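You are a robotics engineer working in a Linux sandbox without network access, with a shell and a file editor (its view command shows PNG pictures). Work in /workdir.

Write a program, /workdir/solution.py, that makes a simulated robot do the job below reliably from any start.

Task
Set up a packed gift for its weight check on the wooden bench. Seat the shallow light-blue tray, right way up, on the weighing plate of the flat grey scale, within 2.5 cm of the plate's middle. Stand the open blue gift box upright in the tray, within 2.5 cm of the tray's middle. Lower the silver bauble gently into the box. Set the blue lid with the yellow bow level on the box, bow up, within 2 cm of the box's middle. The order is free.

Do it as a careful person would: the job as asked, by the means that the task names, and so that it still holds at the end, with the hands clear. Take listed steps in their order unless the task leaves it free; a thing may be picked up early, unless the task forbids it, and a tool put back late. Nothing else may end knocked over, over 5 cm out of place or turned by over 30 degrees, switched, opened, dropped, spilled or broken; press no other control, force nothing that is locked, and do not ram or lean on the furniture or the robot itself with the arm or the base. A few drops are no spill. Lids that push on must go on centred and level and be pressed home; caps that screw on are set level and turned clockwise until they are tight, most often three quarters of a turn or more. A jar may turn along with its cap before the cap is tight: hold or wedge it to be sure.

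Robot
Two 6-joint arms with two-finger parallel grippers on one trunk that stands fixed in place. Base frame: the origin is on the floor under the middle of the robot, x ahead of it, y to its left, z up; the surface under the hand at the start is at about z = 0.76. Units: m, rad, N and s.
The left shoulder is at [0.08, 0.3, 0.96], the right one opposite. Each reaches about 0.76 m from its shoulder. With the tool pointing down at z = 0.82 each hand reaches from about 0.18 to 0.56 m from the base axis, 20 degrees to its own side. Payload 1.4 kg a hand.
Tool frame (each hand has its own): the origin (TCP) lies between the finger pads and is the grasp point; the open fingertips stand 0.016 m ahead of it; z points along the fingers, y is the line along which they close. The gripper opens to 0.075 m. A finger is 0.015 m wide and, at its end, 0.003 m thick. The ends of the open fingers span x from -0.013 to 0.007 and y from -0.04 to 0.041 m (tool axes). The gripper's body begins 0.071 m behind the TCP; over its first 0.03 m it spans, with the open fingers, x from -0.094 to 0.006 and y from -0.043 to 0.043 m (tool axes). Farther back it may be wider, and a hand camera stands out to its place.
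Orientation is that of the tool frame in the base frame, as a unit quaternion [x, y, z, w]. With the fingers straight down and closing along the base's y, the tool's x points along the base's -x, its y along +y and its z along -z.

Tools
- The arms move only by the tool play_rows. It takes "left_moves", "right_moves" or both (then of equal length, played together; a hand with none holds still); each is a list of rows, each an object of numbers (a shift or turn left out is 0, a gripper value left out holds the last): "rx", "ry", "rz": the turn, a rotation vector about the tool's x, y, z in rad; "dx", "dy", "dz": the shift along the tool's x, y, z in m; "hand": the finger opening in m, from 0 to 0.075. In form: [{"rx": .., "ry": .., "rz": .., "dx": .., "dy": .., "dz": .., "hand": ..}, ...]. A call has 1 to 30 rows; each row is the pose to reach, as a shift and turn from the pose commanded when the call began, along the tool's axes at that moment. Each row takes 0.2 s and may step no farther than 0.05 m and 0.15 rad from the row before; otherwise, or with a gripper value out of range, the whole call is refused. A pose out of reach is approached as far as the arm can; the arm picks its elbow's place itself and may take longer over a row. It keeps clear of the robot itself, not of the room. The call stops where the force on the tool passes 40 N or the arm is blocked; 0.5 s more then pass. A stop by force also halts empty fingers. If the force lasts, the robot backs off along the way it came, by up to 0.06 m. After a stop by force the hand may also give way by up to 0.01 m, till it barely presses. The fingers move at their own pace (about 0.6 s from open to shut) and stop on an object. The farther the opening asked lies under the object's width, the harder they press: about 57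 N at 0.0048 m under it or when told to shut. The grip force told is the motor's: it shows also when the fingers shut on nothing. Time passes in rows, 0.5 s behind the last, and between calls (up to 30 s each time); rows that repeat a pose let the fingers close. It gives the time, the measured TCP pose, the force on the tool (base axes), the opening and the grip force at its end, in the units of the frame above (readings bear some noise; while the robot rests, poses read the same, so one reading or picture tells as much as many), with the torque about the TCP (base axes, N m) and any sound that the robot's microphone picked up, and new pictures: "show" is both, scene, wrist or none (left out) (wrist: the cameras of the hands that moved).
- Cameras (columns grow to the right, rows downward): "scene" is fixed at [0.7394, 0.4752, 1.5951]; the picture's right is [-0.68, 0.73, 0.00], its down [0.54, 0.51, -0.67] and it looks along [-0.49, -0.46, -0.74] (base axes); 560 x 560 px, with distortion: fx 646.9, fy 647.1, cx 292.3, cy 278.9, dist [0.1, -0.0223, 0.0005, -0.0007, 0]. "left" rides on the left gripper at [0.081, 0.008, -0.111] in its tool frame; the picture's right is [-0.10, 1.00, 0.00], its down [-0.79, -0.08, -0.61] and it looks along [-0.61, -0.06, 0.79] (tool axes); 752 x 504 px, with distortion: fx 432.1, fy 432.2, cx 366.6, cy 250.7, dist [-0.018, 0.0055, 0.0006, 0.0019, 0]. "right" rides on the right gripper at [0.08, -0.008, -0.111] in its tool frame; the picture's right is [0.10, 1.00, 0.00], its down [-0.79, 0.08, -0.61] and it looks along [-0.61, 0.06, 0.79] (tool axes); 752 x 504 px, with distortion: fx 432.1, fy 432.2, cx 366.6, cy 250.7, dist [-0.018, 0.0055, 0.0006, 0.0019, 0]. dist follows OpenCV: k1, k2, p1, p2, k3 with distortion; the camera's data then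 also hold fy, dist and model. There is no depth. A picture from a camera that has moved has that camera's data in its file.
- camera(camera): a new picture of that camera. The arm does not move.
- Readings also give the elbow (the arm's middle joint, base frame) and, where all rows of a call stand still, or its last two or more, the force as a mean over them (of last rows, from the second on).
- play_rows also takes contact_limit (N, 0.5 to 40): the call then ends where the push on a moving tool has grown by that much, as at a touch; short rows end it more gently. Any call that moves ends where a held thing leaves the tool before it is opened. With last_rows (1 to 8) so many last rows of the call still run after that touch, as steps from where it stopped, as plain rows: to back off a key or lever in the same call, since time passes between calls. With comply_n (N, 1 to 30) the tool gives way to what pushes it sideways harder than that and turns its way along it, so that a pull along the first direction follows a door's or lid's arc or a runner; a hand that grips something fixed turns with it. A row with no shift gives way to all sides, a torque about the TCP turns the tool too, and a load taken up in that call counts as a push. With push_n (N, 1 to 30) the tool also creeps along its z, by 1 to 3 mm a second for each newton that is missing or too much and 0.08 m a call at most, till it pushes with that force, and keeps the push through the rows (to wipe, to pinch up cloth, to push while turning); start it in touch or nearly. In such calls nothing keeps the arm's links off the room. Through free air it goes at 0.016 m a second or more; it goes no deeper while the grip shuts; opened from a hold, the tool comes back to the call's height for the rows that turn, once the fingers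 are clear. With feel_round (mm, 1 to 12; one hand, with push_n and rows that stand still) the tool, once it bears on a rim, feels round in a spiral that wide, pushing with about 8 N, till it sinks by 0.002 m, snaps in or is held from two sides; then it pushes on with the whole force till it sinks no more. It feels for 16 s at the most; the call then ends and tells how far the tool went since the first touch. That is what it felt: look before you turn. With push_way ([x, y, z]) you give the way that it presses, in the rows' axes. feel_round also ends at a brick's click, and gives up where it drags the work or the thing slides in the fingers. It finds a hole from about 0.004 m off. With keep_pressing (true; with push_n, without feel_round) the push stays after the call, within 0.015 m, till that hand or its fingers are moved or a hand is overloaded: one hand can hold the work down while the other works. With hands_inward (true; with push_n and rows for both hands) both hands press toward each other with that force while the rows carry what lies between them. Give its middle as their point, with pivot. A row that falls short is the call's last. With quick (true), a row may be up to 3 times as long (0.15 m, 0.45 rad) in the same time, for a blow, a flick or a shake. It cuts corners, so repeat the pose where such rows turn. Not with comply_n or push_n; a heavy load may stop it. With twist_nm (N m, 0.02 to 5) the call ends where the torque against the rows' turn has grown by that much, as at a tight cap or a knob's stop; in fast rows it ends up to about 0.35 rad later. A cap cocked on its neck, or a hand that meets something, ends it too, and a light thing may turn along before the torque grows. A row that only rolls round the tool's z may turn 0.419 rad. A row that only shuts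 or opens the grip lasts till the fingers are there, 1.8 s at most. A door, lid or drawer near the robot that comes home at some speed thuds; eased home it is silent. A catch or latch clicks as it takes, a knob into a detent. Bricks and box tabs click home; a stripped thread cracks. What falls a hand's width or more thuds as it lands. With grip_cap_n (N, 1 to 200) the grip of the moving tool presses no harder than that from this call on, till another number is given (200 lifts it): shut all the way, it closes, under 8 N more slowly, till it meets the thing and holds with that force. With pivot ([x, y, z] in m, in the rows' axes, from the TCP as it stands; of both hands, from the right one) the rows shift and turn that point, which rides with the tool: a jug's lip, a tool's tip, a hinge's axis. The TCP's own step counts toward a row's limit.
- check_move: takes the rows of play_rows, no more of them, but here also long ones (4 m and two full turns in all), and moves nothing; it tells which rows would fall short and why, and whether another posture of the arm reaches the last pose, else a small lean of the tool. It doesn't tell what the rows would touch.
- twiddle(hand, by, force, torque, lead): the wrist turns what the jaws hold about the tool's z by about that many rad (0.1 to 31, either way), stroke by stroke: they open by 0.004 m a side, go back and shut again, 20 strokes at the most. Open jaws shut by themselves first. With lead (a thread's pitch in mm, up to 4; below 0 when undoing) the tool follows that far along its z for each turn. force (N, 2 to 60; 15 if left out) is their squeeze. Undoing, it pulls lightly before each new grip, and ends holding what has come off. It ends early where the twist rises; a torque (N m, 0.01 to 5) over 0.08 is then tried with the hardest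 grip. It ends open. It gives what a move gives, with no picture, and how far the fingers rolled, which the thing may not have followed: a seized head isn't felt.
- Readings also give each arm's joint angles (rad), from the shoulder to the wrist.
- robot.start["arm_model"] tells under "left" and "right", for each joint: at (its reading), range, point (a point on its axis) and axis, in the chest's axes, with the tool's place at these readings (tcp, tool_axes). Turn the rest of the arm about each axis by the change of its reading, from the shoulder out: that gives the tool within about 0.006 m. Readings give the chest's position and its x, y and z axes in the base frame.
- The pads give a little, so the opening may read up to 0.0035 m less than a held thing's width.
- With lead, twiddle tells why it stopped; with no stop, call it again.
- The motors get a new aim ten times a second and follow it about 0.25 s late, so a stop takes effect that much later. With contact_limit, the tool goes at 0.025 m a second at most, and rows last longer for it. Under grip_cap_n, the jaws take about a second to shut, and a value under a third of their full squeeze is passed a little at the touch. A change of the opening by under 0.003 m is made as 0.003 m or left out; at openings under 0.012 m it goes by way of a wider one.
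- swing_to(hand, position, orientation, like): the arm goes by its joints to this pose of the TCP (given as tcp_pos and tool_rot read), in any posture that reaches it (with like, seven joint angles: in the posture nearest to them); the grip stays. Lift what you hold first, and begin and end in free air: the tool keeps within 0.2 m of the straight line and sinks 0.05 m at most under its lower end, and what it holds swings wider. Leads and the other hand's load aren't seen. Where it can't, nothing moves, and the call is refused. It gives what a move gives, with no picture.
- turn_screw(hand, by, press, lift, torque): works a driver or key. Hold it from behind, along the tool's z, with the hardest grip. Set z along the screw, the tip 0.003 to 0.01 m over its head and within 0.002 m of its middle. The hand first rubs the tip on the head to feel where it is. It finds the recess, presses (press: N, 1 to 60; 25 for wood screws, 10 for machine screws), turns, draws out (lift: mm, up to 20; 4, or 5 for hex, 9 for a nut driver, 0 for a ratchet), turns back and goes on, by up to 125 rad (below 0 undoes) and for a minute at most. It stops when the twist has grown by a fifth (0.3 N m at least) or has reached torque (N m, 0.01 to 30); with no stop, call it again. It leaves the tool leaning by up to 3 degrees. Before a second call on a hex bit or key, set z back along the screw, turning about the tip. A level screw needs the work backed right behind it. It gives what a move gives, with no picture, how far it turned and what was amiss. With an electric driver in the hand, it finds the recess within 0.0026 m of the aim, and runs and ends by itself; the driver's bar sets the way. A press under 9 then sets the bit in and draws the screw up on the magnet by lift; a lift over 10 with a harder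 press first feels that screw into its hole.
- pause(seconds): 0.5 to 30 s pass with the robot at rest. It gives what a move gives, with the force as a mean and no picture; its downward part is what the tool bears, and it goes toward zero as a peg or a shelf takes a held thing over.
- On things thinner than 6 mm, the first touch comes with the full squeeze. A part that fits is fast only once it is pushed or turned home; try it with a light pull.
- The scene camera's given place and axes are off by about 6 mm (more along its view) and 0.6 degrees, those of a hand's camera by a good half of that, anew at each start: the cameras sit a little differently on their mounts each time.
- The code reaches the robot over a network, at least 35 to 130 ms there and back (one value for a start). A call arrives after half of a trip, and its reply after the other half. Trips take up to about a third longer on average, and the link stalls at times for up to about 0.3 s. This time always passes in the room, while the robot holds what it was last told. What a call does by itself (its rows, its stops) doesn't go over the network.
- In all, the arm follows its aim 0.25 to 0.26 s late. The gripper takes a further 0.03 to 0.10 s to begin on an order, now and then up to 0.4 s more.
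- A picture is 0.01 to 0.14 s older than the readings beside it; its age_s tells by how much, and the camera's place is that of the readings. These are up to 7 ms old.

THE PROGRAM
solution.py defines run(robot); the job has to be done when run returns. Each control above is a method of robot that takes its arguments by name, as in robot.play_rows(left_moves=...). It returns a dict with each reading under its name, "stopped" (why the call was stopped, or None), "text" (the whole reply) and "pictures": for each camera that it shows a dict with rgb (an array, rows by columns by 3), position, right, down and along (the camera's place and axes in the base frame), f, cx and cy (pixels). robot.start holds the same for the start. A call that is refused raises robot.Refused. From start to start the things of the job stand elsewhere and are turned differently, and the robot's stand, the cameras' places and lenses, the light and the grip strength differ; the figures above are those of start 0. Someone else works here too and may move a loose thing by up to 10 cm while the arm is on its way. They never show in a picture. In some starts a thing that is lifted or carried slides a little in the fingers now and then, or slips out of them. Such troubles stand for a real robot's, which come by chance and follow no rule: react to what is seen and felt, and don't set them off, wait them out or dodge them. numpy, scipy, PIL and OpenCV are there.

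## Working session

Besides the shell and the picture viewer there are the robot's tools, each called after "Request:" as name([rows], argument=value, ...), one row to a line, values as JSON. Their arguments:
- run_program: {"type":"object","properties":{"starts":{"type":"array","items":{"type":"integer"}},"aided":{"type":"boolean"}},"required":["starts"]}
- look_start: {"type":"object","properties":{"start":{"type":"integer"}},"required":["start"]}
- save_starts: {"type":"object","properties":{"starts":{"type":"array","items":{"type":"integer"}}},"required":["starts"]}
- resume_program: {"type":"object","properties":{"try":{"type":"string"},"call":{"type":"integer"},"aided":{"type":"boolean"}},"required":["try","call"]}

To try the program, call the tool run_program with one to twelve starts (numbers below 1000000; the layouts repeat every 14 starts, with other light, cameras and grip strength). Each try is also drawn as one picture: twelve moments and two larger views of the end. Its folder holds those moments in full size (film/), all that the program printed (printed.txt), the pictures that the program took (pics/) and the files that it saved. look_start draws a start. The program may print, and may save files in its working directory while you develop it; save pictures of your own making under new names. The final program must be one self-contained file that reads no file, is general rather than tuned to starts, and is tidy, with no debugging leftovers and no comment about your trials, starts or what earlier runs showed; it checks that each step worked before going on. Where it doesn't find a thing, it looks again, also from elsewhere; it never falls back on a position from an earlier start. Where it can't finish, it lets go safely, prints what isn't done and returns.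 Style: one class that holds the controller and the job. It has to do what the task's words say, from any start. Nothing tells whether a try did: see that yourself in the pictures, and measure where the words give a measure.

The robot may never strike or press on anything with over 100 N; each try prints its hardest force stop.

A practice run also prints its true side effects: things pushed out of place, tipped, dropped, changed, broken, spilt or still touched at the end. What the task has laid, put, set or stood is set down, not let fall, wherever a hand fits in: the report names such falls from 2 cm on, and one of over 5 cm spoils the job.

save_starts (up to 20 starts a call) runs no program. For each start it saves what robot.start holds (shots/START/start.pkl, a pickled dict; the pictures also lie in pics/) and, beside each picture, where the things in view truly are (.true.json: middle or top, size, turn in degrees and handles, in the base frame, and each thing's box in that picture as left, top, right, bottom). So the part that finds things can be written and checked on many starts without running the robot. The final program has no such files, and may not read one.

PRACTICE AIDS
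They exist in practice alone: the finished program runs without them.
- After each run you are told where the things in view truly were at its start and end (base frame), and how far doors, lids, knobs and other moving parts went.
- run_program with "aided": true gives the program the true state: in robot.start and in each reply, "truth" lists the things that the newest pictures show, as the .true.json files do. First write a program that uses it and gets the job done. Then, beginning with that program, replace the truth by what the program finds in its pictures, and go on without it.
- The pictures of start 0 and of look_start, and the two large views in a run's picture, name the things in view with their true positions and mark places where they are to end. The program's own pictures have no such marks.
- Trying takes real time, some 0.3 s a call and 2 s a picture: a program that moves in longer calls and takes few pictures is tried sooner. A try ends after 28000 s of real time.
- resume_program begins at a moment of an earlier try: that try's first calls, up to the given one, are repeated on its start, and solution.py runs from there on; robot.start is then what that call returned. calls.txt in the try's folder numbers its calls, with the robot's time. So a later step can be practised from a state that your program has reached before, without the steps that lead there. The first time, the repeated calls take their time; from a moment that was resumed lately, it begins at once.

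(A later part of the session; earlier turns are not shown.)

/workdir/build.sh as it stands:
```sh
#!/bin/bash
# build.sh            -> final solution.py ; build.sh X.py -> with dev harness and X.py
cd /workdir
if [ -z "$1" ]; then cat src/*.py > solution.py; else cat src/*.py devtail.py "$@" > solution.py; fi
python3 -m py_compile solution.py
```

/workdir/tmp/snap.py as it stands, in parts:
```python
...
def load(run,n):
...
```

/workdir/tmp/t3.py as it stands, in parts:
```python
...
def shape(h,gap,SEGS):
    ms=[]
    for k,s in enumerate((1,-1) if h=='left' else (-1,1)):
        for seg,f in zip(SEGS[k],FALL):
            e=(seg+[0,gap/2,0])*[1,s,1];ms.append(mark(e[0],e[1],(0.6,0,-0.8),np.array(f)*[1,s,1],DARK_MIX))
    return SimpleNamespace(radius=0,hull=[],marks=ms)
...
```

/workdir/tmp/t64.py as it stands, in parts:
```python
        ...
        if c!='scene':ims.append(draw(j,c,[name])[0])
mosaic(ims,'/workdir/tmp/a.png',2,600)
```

```bash
cd /workdir && python3 - <<'EOF'
import pickle,numpy as np,glob
np.set_printoptions(precision=3,suppress=True,linewidth=200)
for i in (0,10,5,4,131):
    s=pickle.load(open(f'/workdir/shots/{i}/start.pkl','rb'));m=s['arm_model']['left']
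    P=np.array(m['point']);a=P[3]-P[1];b=P[4]-P[3]
    ang=np.arctan2(a[2],a[0])-np.arctan2(b[2],b[0])
    print(i,'singular elbow',m['at'][3]-ang,np.linalg.norm(a),np.linalg.norm(b),m['range'][3])
for d,r in (('033_start119',range(60,95)),('040_start5',range(240,260)),('032_start102',range(20,28))):
    L=pickle.load(open(f'/workdir/runs/{d}/log.pkl','rb'))
    print(d)
    for n in r:
        name,k,o=L[n-1]
        if 'left_moves' in k:print(' ',n,o['left_joint angles'],o['left_tcp_pos'],o['left_force'])
EOF
```

```text
0 singular elbow 0.2400508382379709 0.2640360202699624 0.2522668032064465 [0.03491, 3.05433]
10 singular elbow 0.24018448816461446 0.2639927839922902 0.25222918149968293 [0.03491, 3.05433]
5 singular elbow 0.23991490552512462 0.263991571835163 0.2522810535890478 [0.03491, 3.05433]
4 singular elbow 0.2401963750927758 0.2640372132863093 0.25216536241125587 [0.03491, 3.05433]
131 singular elbow 0.24016338579321617 0.2639485745367836 0.2522269612868537 [0.03491, 3.05433]
033_start119
  60 [0.429, 1.37, 0.0, 0.326, 1.288, 1.115, -1.121] [0.5427, 0.038, 0.8005] [-0.4, -0.2, 0.8]
  61 [0.429, 1.379, 0.0, 0.312, 1.297, 1.114, -1.121] [0.5421, 0.0375, 0.7996] [-0.2, 0.6, 0.1]
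  62 [0.429, 1.358, 0.0, 0.354, 1.272, 1.115, -1.121] [0.5427, 0.0379, 0.8002] [2.4, -0.9, 0.6]
  63 [0.429, 1.356, 0.0, 0.321, 1.311, 1.115, -1.121] [0.5408, 0.0387, 0.8092] [-4.7, 2.0, 0.2]
  64 [0.429, 1.384, 0.0, 0.302, 1.307, 1.115, -1.121] [0.5415, 0.0385, 0.7997] [3.7, -1.4, -0.6]
  67 [0.428, 1.375, 0.0, 0.33, 1.299, 1.115, -1.121] [0.5392, 0.0401, 0.7972] [4.1, -1.3, -3.9]
  68 [0.428, 1.361, 0.0, 0.349, 1.283, 1.114, -1.122] [0.5411, 0.0392, 0.7998] [2.4, -1.8, -1.1]
  69 [0.428, 1.375, 0.0, 0.312, 1.323, 1.119, -1.122] [0.5377, 0.0418, 0.8011] [2.7, -1.0, -1.7]
  70 [0.428, 1.379, 0.0, 0.311, 1.302, 1.117, -1.131] [0.5423, 0.0395, 0.7995] [1.3, -1.0, -1.0]
  71 [0.428, 1.333, 0.0, 0.393, 1.253, 1.117, -1.124] [0.5435, 0.0385, 0.8028] [4.9, -2.4, -1.2]
  72 [0.428, 1.365, 0.0, 0.314, 1.306, 1.117, -1.124] [0.5426, 0.0385, 0.8061] [1.4, -0.7, 0.1]
  73 [0.428, 1.363, 0.0, 0.344, 1.283, 1.117, -1.124] [0.5422, 0.0394, 0.7994] [-4.8, 2.1, 0.9]
  76 [0.428, 1.367, 0.0, 0.323, 1.279, 1.117, -1.119] [0.5464, 0.0377, 0.8034] [-2.8, 2.0, 0.0]
  77 [0.426, 1.363, 0.0, 0.337, 1.286, 1.119, -1.121] [0.5434, 0.0397, 0.8018] [-4.5, 1.8, 0.0]
  78 [0.428, 1.361, 0.0, 0.332, 1.286, 1.121, -1.121] [0.5439, 0.0394, 0.8034] [-4.4, 2.8, 0.9]
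  79 [0.428, 1.351, 0.0, 0.3, 1.279, 1.121, -1.121] [0.5528, 0.0351, 0.8178] [-4.8, 2.2, 3.5]
  80 [0.428, 1.325, 0.0, 0.426, 1.234, 1.122, -1.122] [0.5422, 0.04, 0.7989] [0.7, 0.3, -0.2]
  81 [0.428, 1.347, 0.0, 0.375, 1.264, 1.122, -1.122] [0.5428, 0.04, 0.8001] [7.2, -3.7, -1.3]
  82 [0.428, 1.365, 0.0, 0.309, 1.3, 1.122, -1.122] [0.5449, 0.0389, 0.8075] [1.0, 0.9, -0.4]
  85 [0.419, 1.368, 0.0, 0.332, 1.309, 1.112, -1.133] [0.5401, 0.0442, 0.8002] [5.3, -1.7, -2.3]
  86 [0.421, 1.344, 0.0, 0.365, 1.297, 1.11, -1.133] [0.5391, 0.0434, 0.8037] [1.4, -0.6, -1.5]
  87 [0.421, 1.363, 0.0, 0.326, 1.321, 1.11, -1.134] [0.5385, 0.044, 0.8033] [4.8, -2.5, -1.1]
  88 [0.421, 1.347, 0.0, 0.314, 1.328, 1.11, -1.127] [0.5416, 0.0424, 0.8154] [-3.7, 1.9, 1.3]
  89 [0.421, 1.332, 0.0, 0.389, 1.276, 1.105, -1.134] [0.5405, 0.0419, 0.804] [-4.6, 1.8, -0.3]
  90 [0.422, 1.351, 0.0, 0.326, 1.319, 1.11, -1.131] [0.5405, 0.0425, 0.8104] [-3.1, 1.5, 0.1]
  91 [0.419, 1.164, 0.0, 0.689, 1.084, 1.101, -1.127] [0.5414, 0.0424, 0.8139] [-14.9, 5.3, -1.1]
  94 [0.421, 1.199, 0.0, 0.681, 1.089, 1.107, -1.131] [0.5377, 0.0437, 0.7983] [0.4, -0.5, -0.2]
040_start5
  241 [0.531, 0.819, 0.0, 1.107, 0.19, 2.084, 0.443] [0.6433, 0.0334, 0.959] [-0.7, 0.6, -0.8]
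  244 [0.525, 0.876, 0.0, 1.098, 0.178, 2.073, 0.447] [0.6466, 0.0328, 0.9299] [-5.8, 1.5, -0.3]
  245 [0.527, 0.85, 0.0, 1.14, 0.138, 2.065, 0.447] [0.645, 0.0319, 0.9351] [6.9, -4.1, 0.2]
  246 [0.527, 0.85, 0.0, 1.147, 0.129, 2.07, 0.447] [0.6449, 0.033, 0.9331] [1.5, -1.1, 0.1]
  249 [0.52, 0.895, 0.0, 1.068, 0.164, 2.066, 0.44] [0.6539, 0.032, 0.9316] [-6.9, 3.0, -1.0]
  250 [0.536, 0.932, 0.0, 0.998, 0.208, 2.084, 0.45] [0.655, 0.0216, 0.9314] [0.2, 1.1, 1.4]
  251 [0.545, 1.065, 0.0, 0.733, 0.415, 2.105, 0.433] [0.6607, 0.0165, 0.9239] [-8.9, 5.4, -0.8]
  252 [0.552, 1.265, 0.0, 0.36, 0.658, 2.117, 0.419] [0.6629, 0.0126, 0.9085] [5.0, -3.6, -0.7]
  253 [0.553, 1.274, 0.0, 0.333, 0.679, 2.122, 0.415] [0.6617, 0.0128, 0.9104] [-0.6, 1.6, 0.4]
  256 [0.552, 1.148, 0.0, 0.567, 0.569, 2.119, 0.421] [0.656, 0.0173, 0.9138] [7.8, -4.1, 0.7]
  257 [0.552, 1.082, 0.0, 0.695, 0.518, 2.119, 0.426] [0.6492, 0.0214, 0.9134] [7.5, -5.0, 0.2]
032_start102
  20 [0.499, 0.801, 0.0, 1.361, 0.387, 1.878, 0.375] [0.5552, 0.0698, 0.8374] [-9.9, 7.4, -0.3]
  21 [0.422, 1.276, 0.0, 0.579, 0.672, 1.827, 0.309] [0.6443, 0.0694, 0.8066] [-0.8, 0.7, 0.7]
  24 [0.424, 1.295, 0.0, 0.515, 0.7, 1.827, 0.309] [0.6492, 0.0663, 0.8153] [1.3, -0.6, -0.6]
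  25 [0.424, 1.279, 0.0, 0.569, 0.684, 1.833, 0.307] [0.6435, 0.0693, 0.8072] [-3.6, 1.8, -1.0]
  26 [0.417, 1.286, 0.0, 0.55, 0.668, 1.813, 0.309] [0.6502, 0.068, 0.811] [-5.7, 2.3, 0.5]
```

```bash
cd /workdir && ./build.sh && awk 'length>120' solution.py | wc -l && python3 -m pyflakes solution.py 2>&1 | head; python3 -c "import ast;ast.parse(open('/workdir/solution.py').read())" && cp solution.py tmp/final_v2.py && rm -rf tmp/src_bak11 && cp -r src tmp/src_bak11 && head -30 solution.py
```

```text
0
python3.13: No module named pyflakes
"""Packs a gift on a scale: the tray on the plate, the box in the tray, the bauble in the box, the lid on the box.

The things are found by fitting their shapes to the edges in the pictures. One Kalman filter joins these fits with the
arms' readings, so that each hand is steered by where it truly is. The job goes in rounds: look at everything, then
bring the first thing that is not in its place.
"""
from contextlib import suppress
from copy import deepcopy
from itertools import combinations, product
from types import SimpleNamespace

import cv2
import numpy as np
from scipy.ndimage import binary_opening
from scipy.spatial import ConvexHull, KDTree
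from scipy.spatial.transform import Rotation

UP = np.array([0.0, 0.0, 1.0])


# ---------------------------------------------------------------- poses (4 x 4 matrices)

def pose(position=(0, 0, 0), rotation=np.eye(3)):
    T = np.zeros(np.broadcast_shapes(np.shape(position)[:-1], np.shape(rotation)[:-2]) + (4, 4))
    T[..., :3, :3], T[..., :3, 3], T[..., 3, 3] = rotation, position, 1
    return T


def turn(vector):
    return Rotation.from_rotvec(vector).as_matrix()
```

Request:
run_program(starts=[133,134,135,136,137,138,139])

```text
start 133: the program ran to its end; ended at 598 s after 243 calls; force stops 0; side effects: none; picture: runs/044_start133/film.png
truly, at the start (base frame, m): weighing tray middle [0.363, 0.233, 0.766], turned -90.0 degrees; parcel scale pan top [0.608, 0.03, 0.778], turned -90.0 degrees; gift box middle [0.537, -0.223, 0.808], turned -7.0 degrees; weighing tray floor top [0.363, 0.233, 0.762], turned -90.0 degrees; round bauble middle [0.696, 0.167, 0.797], turned 9.0 degrees; gift box top [0.537, -0.223, 0.764], turned -7.0 degrees; box lid middle [0.351, 0.03, 0.786], turned -21.0 degrees; stock card middle [0.575, -0.4, 0.76], turned -87.0 degrees; tall glitter penguin middle [0.632, 0.401, 0.942], turned -98.0 degrees; ink pad middle [0.7, -0.33, 0.768], turned -90.0 degrees; parcel scale tare button middle [0.504, -0.025, 0.779], slid to -0.0 (shut 0.0, open 0.002); parcel scale middle [0.59, 0.03, 0.769], turned -90.0 degrees; small glitter penguin middle [0.391, 0.68, 0.886], turned -90.0 degrees
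truly, at the end (base frame, m): weighing tray middle [0.61, 0.029, 0.784], turned -90.0 degrees; gift box middle [0.612, 0.025, 0.828], turned 0.0 degrees; box lid middle [0.612, 0.026, 0.877], turned 180.0 degrees; parcel scale tare button middle [0.504, -0.025, 0.779], slid to -0.0 (shut 0.0, open 0.002); stock card middle [0.575, -0.4, 0.76], turned -87.0 degrees; tall glitter penguin middle [0.632, 0.401, 0.942], turned -98.0 degrees; small glitter penguin middle [0.391, 0.68, 0.886], turned -90.0 degrees; top right bench drawer middle [0.52, 0.17, 0.629], slid to 0.0 (shut 0.0, open 0.42)
truly, parts that move: parcel scale tare button slides from 0 (shut) to 2 (open) mm: -0 at the start, -0 to -0 on the way, -0 at the end; top right bench drawer slides from 0 (shut) to 420 (open) mm: 0 at the start, 0 to 0 on the way, 0 at the end; middle right bench drawer slides from 0 (shut) to 420 (open) mm: 0 at the start, 0 to 0 on the way, 0 at the end; printer switch turns from 9 (shut) to -9 (open) degrees: 9 at the start, 9 to 9 on the way, 9 at the end; print key slides from 0 (shut) to 2 (open) mm: -0 at the start, -0 to -0 on the way, -0 at the end; turntable switch turns from 9 (shut) to -9 (open) degrees: 9 at the start, 9 to 9 on the way, 9 at the end; turntable plate turns from 0 (shut) to 360 (open) degrees: -0 at the start, -0 to -0 on the way, -0 at the end; printer lid turns from 0 (shut) to 100 (open) degrees: -0 at the start, -0 to -0 on the way, -0 at the end
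The gift is packed and stands on the scale.

start 134: the program ran to its end; ended at 452 s after 202 calls; force stops 0; side effects: none; picture: runs/044_start134/film.png
truly, at the start (base frame, m): weighing tray middle [0.32, 0.302, 0.766], turned -90.0 degrees; parcel scale pan top [0.558, 0.03, 0.778], turned -90.0 degrees; gift box middle [0.455, -0.18, 0.808], turned 168.0 degrees; weighing tray floor top [0.32, 0.302, 0.762], turned -90.0 degrees; round bauble middle [0.611, 0.193, 0.797], turned 55.0 degrees; gift box top [0.455, -0.18, 0.764], turned 168.0 degrees; box lid middle [0.279, 0.029, 0.786], turned -93.0 degrees; stock card middle [0.525, -0.4, 0.76], turned -87.0 degrees; tall glitter penguin middle [0.582, 0.401, 0.942], turned -98.0 degrees; ink pad middle [0.65, -0.33, 0.768], turned -90.0 degrees; parcel scale tare button middle [0.454, -0.025, 0.779], slid to -0.0 (shut 0.0, open 0.002); parcel scale middle [0.54, 0.03, 0.769], turned -90.0 degrees; small glitter penguin middle [0.341, 0.68, 0.886], turned -90.0 degrees
truly, at the end (base frame, m): weighing tray middle [0.559, 0.037, 0.784], turned -90.0 degrees; gift box middle [0.562, 0.039, 0.828], turned 179.0 degrees; box lid middle [0.561, 0.039, 0.877], turned 179.0 degrees; tall glitter penguin middle [0.582, 0.401, 0.942], turned -98.0 degrees; stock card middle [0.525, -0.4, 0.76], turned -87.0 degrees; parcel scale tare button middle [0.454, -0.025, 0.779], slid to -0.0 (shut 0.0, open 0.002); top right bench drawer middle [0.47, 0.17, 0.629], slid to 0.0 (shut 0.0, open 0.42); parcel scale middle [0.54, 0.03, 0.769], turned -90.0 degrees; ink pad middle [0.65, -0.33, 0.768], turned -90.0 degrees; small glitter penguin middle [0.341, 0.68, 0.886], turned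 -90.0 degrees
truly, parts that move: parcel scale tare button slides from 0 (shut) to 2 (open) mm: -0 at the start, -0 to -0 on the way, -0 at the end; middle right bench drawer slides from 0 (shut) to 420 (open) mm: 0 at the start, 0 to 0 on the way, 0 at the end; printer switch turns from 9 (shut) to -9 (open) degrees: 9 at the start, 9 to 9 on the way, 9 at the end; print key slides from 0 (shut) to 2 (open) mm: -0 at the start, -0 to -0 on the way, -0 at the end; turntable switch turns from 9 (shut) to -9 (open) degrees: 9 at the start, 9 to 9 on the way, 9 at the end; printer lid turns from 0 (shut) to 100 (open) degrees: -0 at the start, -0 to -0 on the way, -0 at the end; top right bench drawer slides from 0 (shut) to 420 (open) mm: 0 at the start, 0 to 0 on the way, 0 at the end; price checker switch turns from 9 (shut) to -9 (open) degrees: 9 at the start, 9 to 9 on the way, 9 at the end
Trouble: the left arm did not finish its move (stopped in row 14 (left hand): the held thing left the tool; the commanded pose is now the measured one).
The gift is packed and stands on the scale.

start 135: the program ran to its end; ended at 529 s after 222 calls; force stops 0; side effects: none; picture: runs/044_start135/film.png
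truly, at the start (base frame, m): weighing tray middle [0.472, 0.357, 0.766], turned -90.0 degrees; parcel scale pan top [0.658, 0.03, 0.778], turned -90.0 degrees; gift box middle [0.466, -0.253, 0.808], turned 158.0 degrees; weighing tray floor top [0.472, 0.357, 0.762], turned -90.0 degrees; round bauble middle [0.7, 0.204, 0.797], turned 162.0 degrees; gift box top [0.466, -0.253, 0.764], turned 158.0 degrees; box lid middle [0.389, -0.004, 0.786], turned 26.0 degrees; small glitter penguin middle [0.441, 0.68, 0.886], turned -90.0 degrees; stock card middle [0.625, -0.4, 0.76], turned -87.0 degrees; parcel scale tare button middle [0.554, -0.025, 0.779], slid to -0.0 (shut 0.0, open 0.002); ink pad middle [0.75, -0.33, 0.768], turned -90.0 degrees; tall glitter penguin middle [0.682, 0.401, 0.942], turned -98.0 degrees; top left bench drawer middle [0.57, 0.73, 0.647], slid to 0.0 (shut 0.0, open 0.42); rubber stamp middle [0.77, -0.445, 0.799], turned 0.0 degrees; parcel scale middle [0.64, 0.03, 0.769], turned -90.0 degrees
truly, at the end (base frame, m): weighing tray middle [0.659, 0.03, 0.784], turned -90.0 degrees; gift box middle [0.661, 0.03, 0.828], turned -180.0 degrees; box lid middle [0.661, 0.029, 0.877], turned 0.0 degrees; parcel scale tare button middle [0.554, -0.025, 0.779], slid to -0.0 (shut 0.0, open 0.002); tall glitter penguin middle [0.682, 0.401, 0.942], turned -98.0 degrees; stock card middle [0.625, -0.4, 0.76], turned -87.0 degrees
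truly, parts that move: parcel scale tare button slides from 0 (shut) to 2 (open) mm: -0 at the start, -0 to -0 on the way, -0 at the end; top left bench drawer slides from 0 (shut) to 420 (open) mm: 0 at the start, 0 to 0 on the way, 0 at the end; top right bench drawer slides from 0 (shut) to 420 (open) mm: 0 at the start, 0 to 0 on the way, 0 at the end; middle right bench drawer slides from 0 (shut) to 420 (open) mm: 0 at the start, 0 to 0 on the way, 0 at the end; printer switch turns from 9 (shut) to -9 (open) degrees: 9 at the start, 9 to 9 on the way, 9 at the end; print key slides from 0 (shut) to 2 (open) mm: -0 at the start, -0 to -0 on the way, -0 at the end; left cupboard door turns from 0 (shut) to 100 (open) degrees: 0 at the start, 0 to 0 on the way, 0 at the end; printer lid turns from 0 (shut) to 100 (open) degrees: -0 at the start, -0 to -0 on the way, -0 at the end
The gift is packed and stands on the scale.

start 136: the program ran to its end; ended at 550 s after 230 calls; force stops 0; side effects: none; picture: runs/044_start136/film.png
truly, at the start (base frame, m): weighing tray middle [0.436, 0.245, 0.766], turned -90.0 degrees; parcel scale pan top [0.658, -0.02, 0.778], turned -90.0 degrees; gift box middle [0.546, -0.282, 0.808], turned -106.0 degrees; weighing tray floor top [0.436, 0.245, 0.762], turned -90.0 degrees; round bauble middle [0.709, 0.174, 0.797], turned 94.0 degrees; gift box top [0.546, -0.282, 0.764], turned -106.0 degrees; box lid middle [0.406, -0.044, 0.786], turned 67.0 degrees; tall glitter penguin middle [0.682, 0.351, 0.942], turned -98.0 degrees; parcel scale tare button middle [0.554, -0.075, 0.779], slid to -0.0 (shut 0.0, open 0.002); stock card middle [0.625, -0.45, 0.76], turned -87.0 degrees; small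 glitter penguin middle [0.441, 0.63, 0.886], turned -90.0 degrees; ink pad middle [0.75, -0.38, 0.768], turned -90.0 degrees; parcel scale middle [0.64, -0.02, 0.769], turned -90.0 degrees
truly, at the end (base frame, m): weighing tray middle [0.663, -0.018, 0.784], turned -90.0 degrees; gift box middle [0.665, -0.017, 0.828], turned -90.0 degrees; box lid middle [0.665, -0.016, 0.877], turned 0.0 degrees; parcel scale tare button middle [0.554, -0.075, 0.779], slid to -0.0 (shut 0.0, open 0.002); small glitter penguin middle [0.441, 0.63, 0.886], turned -90.0 degrees; tall glitter penguin middle [0.682, 0.351, 0.942], turned -98.0 degrees
truly, parts that move: parcel scale tare button slides from 0 (shut) to 2 (open) mm: -0 at the start, -0 to -0 on the way, -0 at the end; top right bench drawer slides from 0 (shut) to 420 (open) mm: 0 at the start, 0 to 0 on the way, 0 at the end; middle right bench drawer slides from 0 (shut) to 420 (open) mm: 0 at the start, 0 to 0 on the way, 0 at the end; printer switch turns from 9 (shut) to -9 (open) degrees: 9 at the start, 9 to 9 on the way, 9 at the end; print key slides from 0 (shut) to 2 (open) mm: -0 at the start, -0 to -0 on the way, -0 at the end; turntable switch turns from 9 (shut) to -9 (open) degrees: 9 at the start, 9 to 9 on the way, 9 at the end; printer lid turns from 0 (shut) to 100 (open) degrees: -0 at the start, -0 to -0 on the way, -0 at the end; price checker switch turns from 9 (shut) to -9 (open) degrees: 9 at the start, 9 to 9 on the way, 9 at the end
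The gift is packed and stands on the scale.

start 137: the program ran to its end; ended at 677 s after 297 calls; force stops 0; side effects: none; picture: runs/044_start137/film.png
truly, at the start (base frame, m): weighing tray middle [0.272, 0.182, 0.766], turned -90.0 degrees; parcel scale pan top [0.558, -0.02, 0.778], turned -90.0 degrees; gift box middle [0.612, -0.202, 0.808], turned -71.0 degrees; weighing tray floor top [0.272, 0.182, 0.762], turned -90.0 degrees; round bauble middle [0.598, 0.136, 0.797], turned -92.0 degrees; gift box top [0.612, -0.202, 0.764], turned -71.0 degrees; box lid middle [0.31, -0.051, 0.786], turned 146.0 degrees; stock card middle [0.525, -0.45, 0.76], turned -87.0 degrees; parcel scale tare button middle [0.454, -0.075, 0.779], slid to -0.0 (shut 0.0, open 0.002); ink pad middle [0.65, -0.38, 0.768], turned -90.0 degrees; tall glitter penguin middle [0.582, 0.351, 0.942], turned -98.0 degrees; small glitter penguin middle [0.341, 0.63, 0.886], turned -90.0 degrees; parcel scale middle [0.54, -0.02, 0.769], turned -90.0 degrees; rubber stamp middle [0.67, -0.495, 0.799], turned 0.0 degrees
truly, at the end (base frame, m): weighing tray middle [0.555, -0.016, 0.784], turned -90.0 degrees; gift box middle [0.557, -0.016, 0.828], turned -91.0 degrees; box lid middle [0.557, -0.015, 0.877], turned -1.0 degrees; tall glitter penguin middle [0.582, 0.351, 0.942], turned -98.0 degrees; parcel scale tare button middle [0.454, -0.075, 0.779], slid to -0.0 (shut 0.0, open 0.002); stock card middle [0.525, -0.45, 0.76], turned -87.0 degrees; small glitter penguin middle [0.341, 0.63, 0.886], turned -90.0 degrees; parcel scale middle [0.54, -0.02, 0.769], turned -90.0 degrees; top right bench drawer middle [0.47, 0.12, 0.629], slid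 to 0.0 (shut 0.0, open 0.42); ink pad middle [0.65, -0.38, 0.768], turned -90.0 degrees
truly, parts that move: parcel scale tare button slides from 0 (shut) to 2 (open) mm: -0 at the start, -0 to -0 on the way, -0 at the end; top right bench drawer slides from 0 (shut) to 420 (open) mm: 0 at the start, 0 to 0 on the way, 0 at the end; middle right bench drawer slides from 0 (shut) to 420 (open) mm: 0 at the start, 0 to 0 on the way, 0 at the end; printer switch turns from 9 (shut) to -9 (open) degrees: 9 at the start, 9 to 9 on the way, 9 at the end; print key slides from 0 (shut) to 2 (open) mm: -0 at the start, -0 to -0 on the way, -0 at the end; turntable plate turns from 0 (shut) to 360 (open) degrees: -0 at the start, -0 to -0 on the way, -0 at the end; turntable switch turns from 9 (shut) to -9 (open) degrees: 9 at the start, 9 to 9 on the way, 9 at the end; printer lid turns from 0 (shut) to 100 (open) degrees: -0 at the start, -0 to -0 on the way, -0 at the end
Trouble: the tray hangs so that it cannot be brought to its place.
The gift is packed and stands on the scale.

start 138: the program ran to its end; ended at 414 s after 183 calls; force stops 0; side effects: none; picture: runs/044_start138/film.png
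truly, at the start (base frame, m): weighing tray middle [0.308, 0.21, 0.766], turned -90.0 degrees; parcel scale pan top [0.558, -0.02, 0.778], turned -90.0 degrees; gift box middle [0.468, -0.207, 0.808], turned 95.0 degrees; weighing tray floor top [0.308, 0.21, 0.762], turned -90.0 degrees; round bauble middle [0.612, 0.155, 0.797], turned -23.0 degrees; gift box top [0.468, -0.207, 0.764], turned 95.0 degrees; box lid middle [0.293, -0.1, 0.786], turned -85.0 degrees; stock card middle [0.525, -0.45, 0.76], turned -87.0 degrees; parcel scale tare button middle [0.454, -0.075, 0.779], slid to -0.0 (shut 0.0, open 0.002); ink pad middle [0.65, -0.38, 0.768], turned -90.0 degrees; tall glitter penguin middle [0.582, 0.351, 0.942], turned -98.0 degrees; small glitter penguin middle [0.341, 0.63, 0.886], turned -90.0 degrees; parcel scale middle [0.54, -0.02, 0.769], turned -90.0 degrees; rubber stamp middle [0.67, -0.495, 0.799], turned 0.0 degrees
truly, at the end (base frame, m): weighing tray middle [0.561, -0.012, 0.784], turned -90.0 degrees; gift box middle [0.564, -0.01, 0.828], turned 89.0 degrees; box lid middle [0.564, -0.011, 0.877], turned 179.0 degrees; parcel scale tare button middle [0.454, -0.075, 0.779], slid to -0.0 (shut 0.0, open 0.002); tall glitter penguin middle [0.582, 0.351, 0.942], turned -98.0 degrees; stock card middle [0.525, -0.45, 0.76], turned -87.0 degrees; small glitter penguin middle [0.341, 0.63, 0.886], turned -90.0 degrees; parcel scale middle [0.54, -0.02, 0.769], turned -90.0 degrees; ink pad middle [0.65, -0.38, 0.768], turned -90.0 degrees; top right bench drawer middle [0.47, 0.12, 0.629], slid to 0.0 (shut 0.0, open 0.42)
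truly, parts that move: parcel scale tare button slides from 0 (shut) to 2 (open) mm: -0 at the start, -0 to -0 on the way, -0 at the end; top right bench drawer slides from 0 (shut) to 420 (open) mm: 0 at the start, 0 to 0 on the way, 0 at the end; middle right bench drawer slides from 0 (shut) to 420 (open) mm: 0 at the start, 0 to 0 on the way, 0 at the end; printer switch turns from 9 (shut) to -9 (open) degrees: 9 at the start, 9 to 9 on the way, 9 at the end; turntable plate turns from 0 (shut) to 360 (open) degrees: -0 at the start, -0 to -0 on the way, -0 at the end; turntable switch turns from 9 (shut) to -9 (open) degrees: 9 at the start, 9 to 9 on the way, 9 at the end; print key slides from 0 (shut) to 2 (open) mm: -0 at the start, -0 to -0 on the way, -0 at the end; printer lid turns from 0 (shut) to 100 (open) degrees: -0 at the start, -0 to -0 on the way, -0 at the end
The gift is packed and stands on the scale.

start 139: the program ran to its end; ended at 444 s after 191 calls; force stops 0; side effects: none; picture: runs/044_start139/film.png
truly, at the start (base frame, m): weighing tray middle [0.351, 0.275, 0.766], turned -90.0 degrees; parcel scale pan top [0.608, 0.03, 0.778], turned -90.0 degrees; gift box middle [0.484, -0.208, 0.808], turned 138.0 degrees; weighing tray floor top [0.351, 0.275, 0.762], turned -90.0 degrees; round bauble middle [0.709, 0.199, 0.797], turned -41.0 degrees; gift box top [0.484, -0.208, 0.764], turned 138.0 degrees; box lid middle [0.371, 0.034, 0.786], turned -7.0 degrees; stock card middle [0.575, -0.4, 0.76], turned -87.0 degrees; tall glitter penguin middle [0.632, 0.401, 0.942], turned -98.0 degrees; ink pad middle [0.7, -0.33, 0.768], turned -90.0 degrees; parcel scale tare button middle [0.504, -0.025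, 0.779], slid to -0.0 (shut 0.0, open 0.002); parcel scale middle [0.59, 0.03, 0.769], turned -90.0 degrees; small glitter penguin middle [0.391, 0.68, 0.886], turned -90.0 degrees
truly, at the end (base frame, m): weighing tray middle [0.61, 0.03, 0.784], turned -89.0 degrees; gift box middle [0.612, 0.027, 0.828], turned -179.0 degrees; box lid middle [0.612, 0.026, 0.877], turned 1.0 degrees; parcel scale tare button middle [0.504, -0.025, 0.779], slid to -0.0 (shut 0.0, open 0.002); tall glitter penguin middle [0.632, 0.401, 0.942], turned -98.0 degrees; stock card middle [0.575, -0.4, 0.76], turned -87.0 degrees; small glitter penguin middle [0.391, 0.68, 0.886], turned -90.0 degrees; top right bench drawer middle [0.52, 0.17, 0.629], slid to 0.0 (shut 0.0, open 0.42)
truly, parts that move: parcel scale tare button slides from 0 (shut) to 2 (open) mm: -0 at the start, -0 to -0 on the way, -0 at the end; top right bench drawer slides from 0 (shut) to 420 (open) mm: 0 at the start, 0 to 0 on the way, 0 at the end; middle right bench drawer slides from 0 (shut) to 420 (open) mm: 0 at the start, 0 to 0 on the way, 0 at the end; printer switch turns from 9 (shut) to -9 (open) degrees: 9 at the start, 9 to 9 on the way, 9 at the end; print key slides from 0 (shut) to 2 (open) mm: -0 at the start, -0 to -0 on the way, -0 at the end; turntable switch turns from 9 (shut) to -9 (open) degrees: 9 at the start, 9 to 9 on the way, 9 at the end; printer lid turns from 0 (shut) to 100 (open) degrees: -0 at the start, -0 to -0 on the way, -0 at the end; price checker switch turns from 9 (shut) to -9 (open) degrees: 9 at the start, 9 to 9 on the way, 9 at the end
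The gift is packed and stands on the scale.
```

```bash
cd /workdir && cmp solution.py tmp/final_v2.py && ls runs/044_start134/film && cat > tmp/films.py <<'EOF'
import sys,glob,cv2,numpy as np
rows=[]
for d in sorted(glob.glob('/workdir/runs/%s*'%sys.argv[1])):
    fs=sorted(f for f in glob.glob(d+'/film/*.png'))
    ims=[cv2.imread(f) for f in fs];ims=[i for i in ims if i.shape[:2]==(560,560)][:12]
    row=np.hstack([cv2.resize(i[200:520,120:440],(200,200),interpolation=cv2.INTER_AREA) for i in ims[-8:]])
    cv2.putText(row,d.split('start')[1],(3,18),0,0.6,(0,0,255),2);rows.append(row)
cv2.imwrite('/workdir/tmp/a.png',np.vstack(rows))
EOF
python3 tmp/films.py 044; grep -n "held thing\|stopped" runs/044_start134/calls.txt | head
```

```text
00_0s.png
01_51s.png
02_85s.png
03_129s.png
04_166s.png
05_238s.png
06_280s.png
07_325s.png
08_364s.png
09_381s.png
10_409s.png
11_452s.pngTraceback (most recent call last):
  File "/workdir/tmp/films.py", line 6, in <module>
    row=np.hstack([cv2.resize(i[200:520,120:440],(200,200),interpolation=cv2.INTER_AREA) for i in ims[-8:]])
    return _nx.concatenate(arrs, 1, dtype=dtype, casting=casting)
           ~~~~~~~~~~~~~~~^^^^^^^^^^^^^^^^^^^^^^^^^^^^^^^^^^^^^^^
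ValueError: need at least one array to concatenate
```

View /workdir/tmp/a.png

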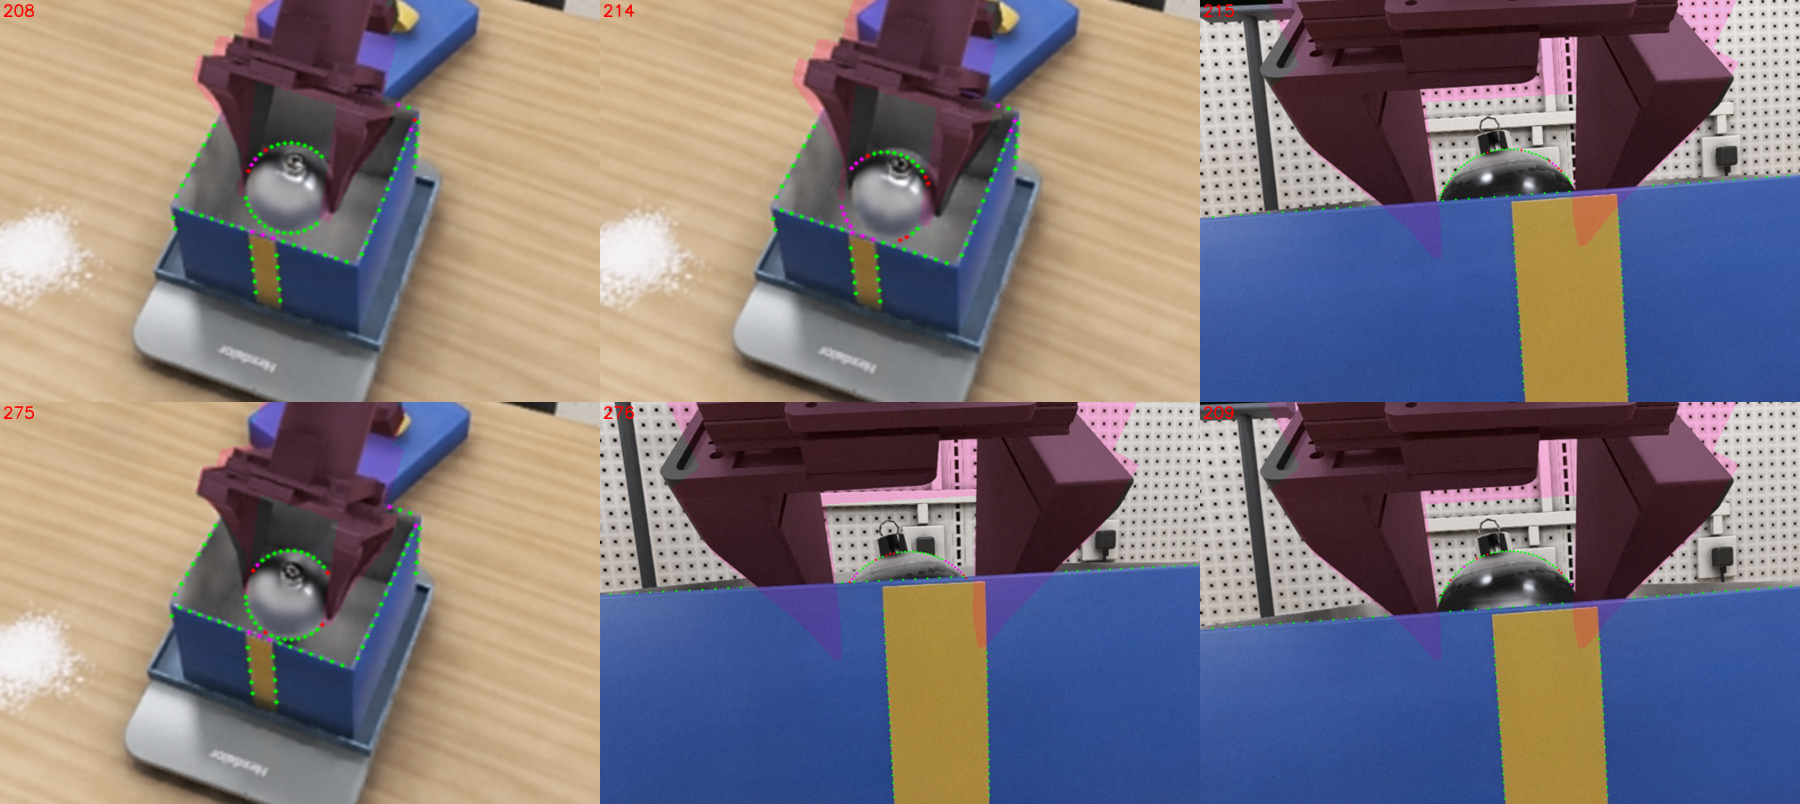

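View /workdir/runs/044_start134/film.png

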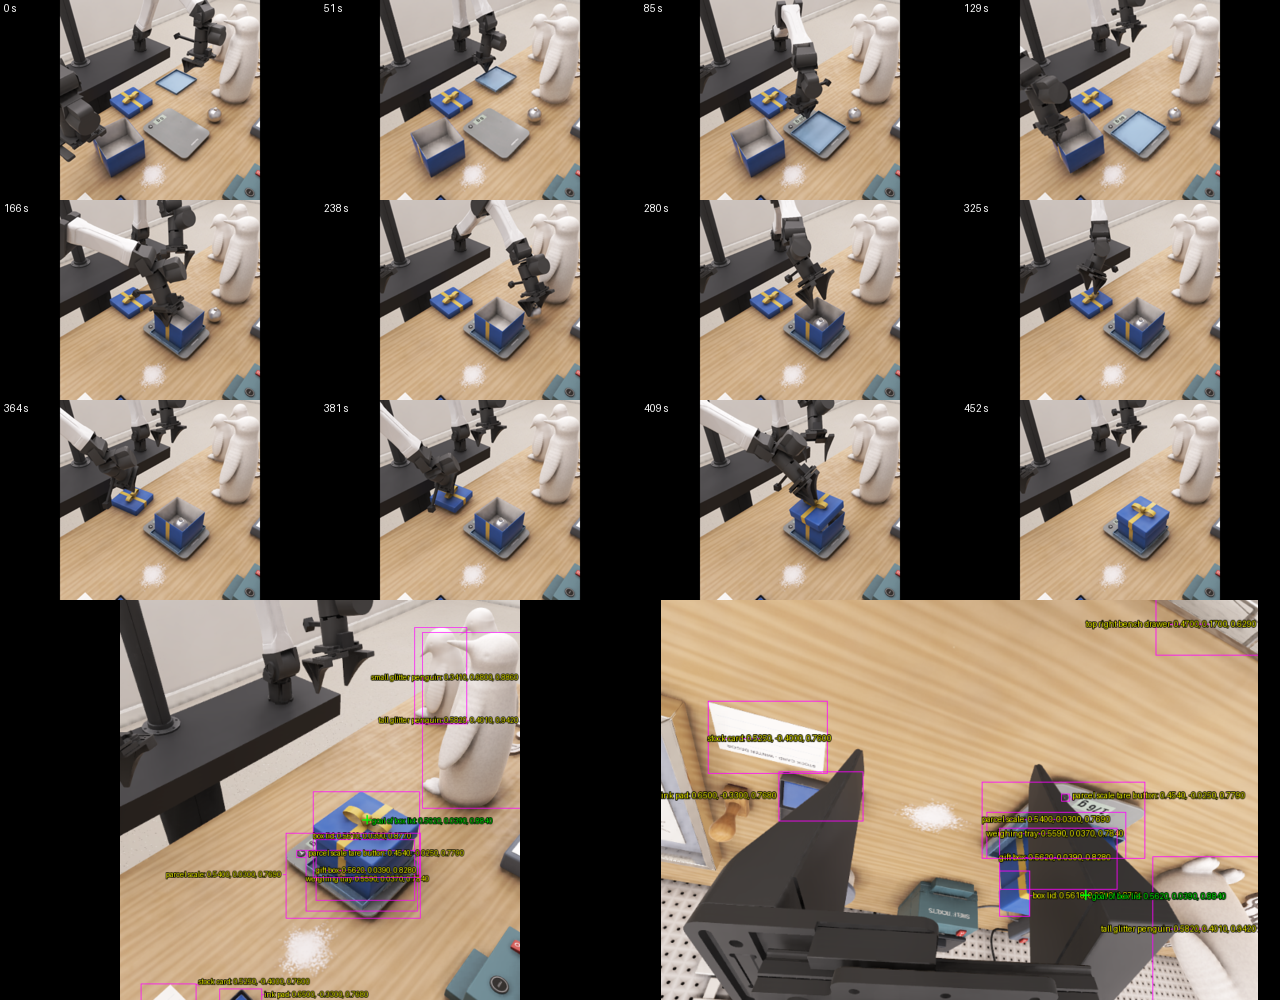

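```bash
cd /workdir && cat > tmp/films.py <<'EOF'
import sys,glob,cv2,numpy as np
rows=[]
for d in sorted(glob.glob('/workdir/runs/%s*'%sys.argv[1])):
    ims=[cv2.imread(f) for f in sorted(glob.glob(d+'/film/*.png'))]
    h,w=ims[0].shape[:2]
    row=np.hstack([cv2.resize(i[int(.25*h):int(.95*h),int(.15*w):int(.85*w)],(210,210),interpolation=cv2.INTER_AREA) for i in ims[-7:]])
    cv2.putText(row,d.split('start')[1],(3,18),0,0.6,(0,0,255),2);rows.append(row)
cv2.imwrite('/workdir/tmp/a.png',np.vstack(rows))
EOF
python3 tmp/films.py 044; awk '$2>318 && $2<366' runs/044_start134/calls.txt | tr '\n' ';'; ls runs/044_start134/pics | tail -75 | grep png | tr '\n' ' '
```

```text
133 319.2 s play_rows;134 319.2 s camera;135 319.7 s camera;136 323.3 s play_rows;137 325.3 s play_rows;138 325.3 s camera;139 325.8 s camera;140 328.9 s play_rows;141 330.7 s play_rows;142 330.8 s camera;143 331.2 s camera;144 334.7 s play_rows;145 337.1 s play_rows;146 337.1 s camera;147 337.6 s camera;148 342.0 s play_rows;149 343.5 s play_rows;150 346.1 s play_rows;151 352.7 s play_rows;152 352.8 s camera;153 353.2 s camera;154 353.9 s camera;155 359.4 s play_rows;156 364.0 s play_rows;157 364.0 s camera;158 364.5 s camera;142_scene.png 145_left.png 151_scene.png 152_left.png 155_scene.png 156_left.png 159_scene.png 160_left.png 163_scene.png 164_left.png 169_scene.png 170_left.png 171_right.png 174_scene.png 175_right.png 177_scene.png 178_right.png 180_scene.png 181_right.png 183_scene.png 184_right.png 187_scene.png 188_right.png 191_scene.png 192_right.png 194_scene.png 195_left.png 198_scene.png 199_left.png 201_scene.png 202_left.png 207_scene.png 208_left.png 212_scene.png 213_left.png 217_scene.png 218_left.png 219_right.png 
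```

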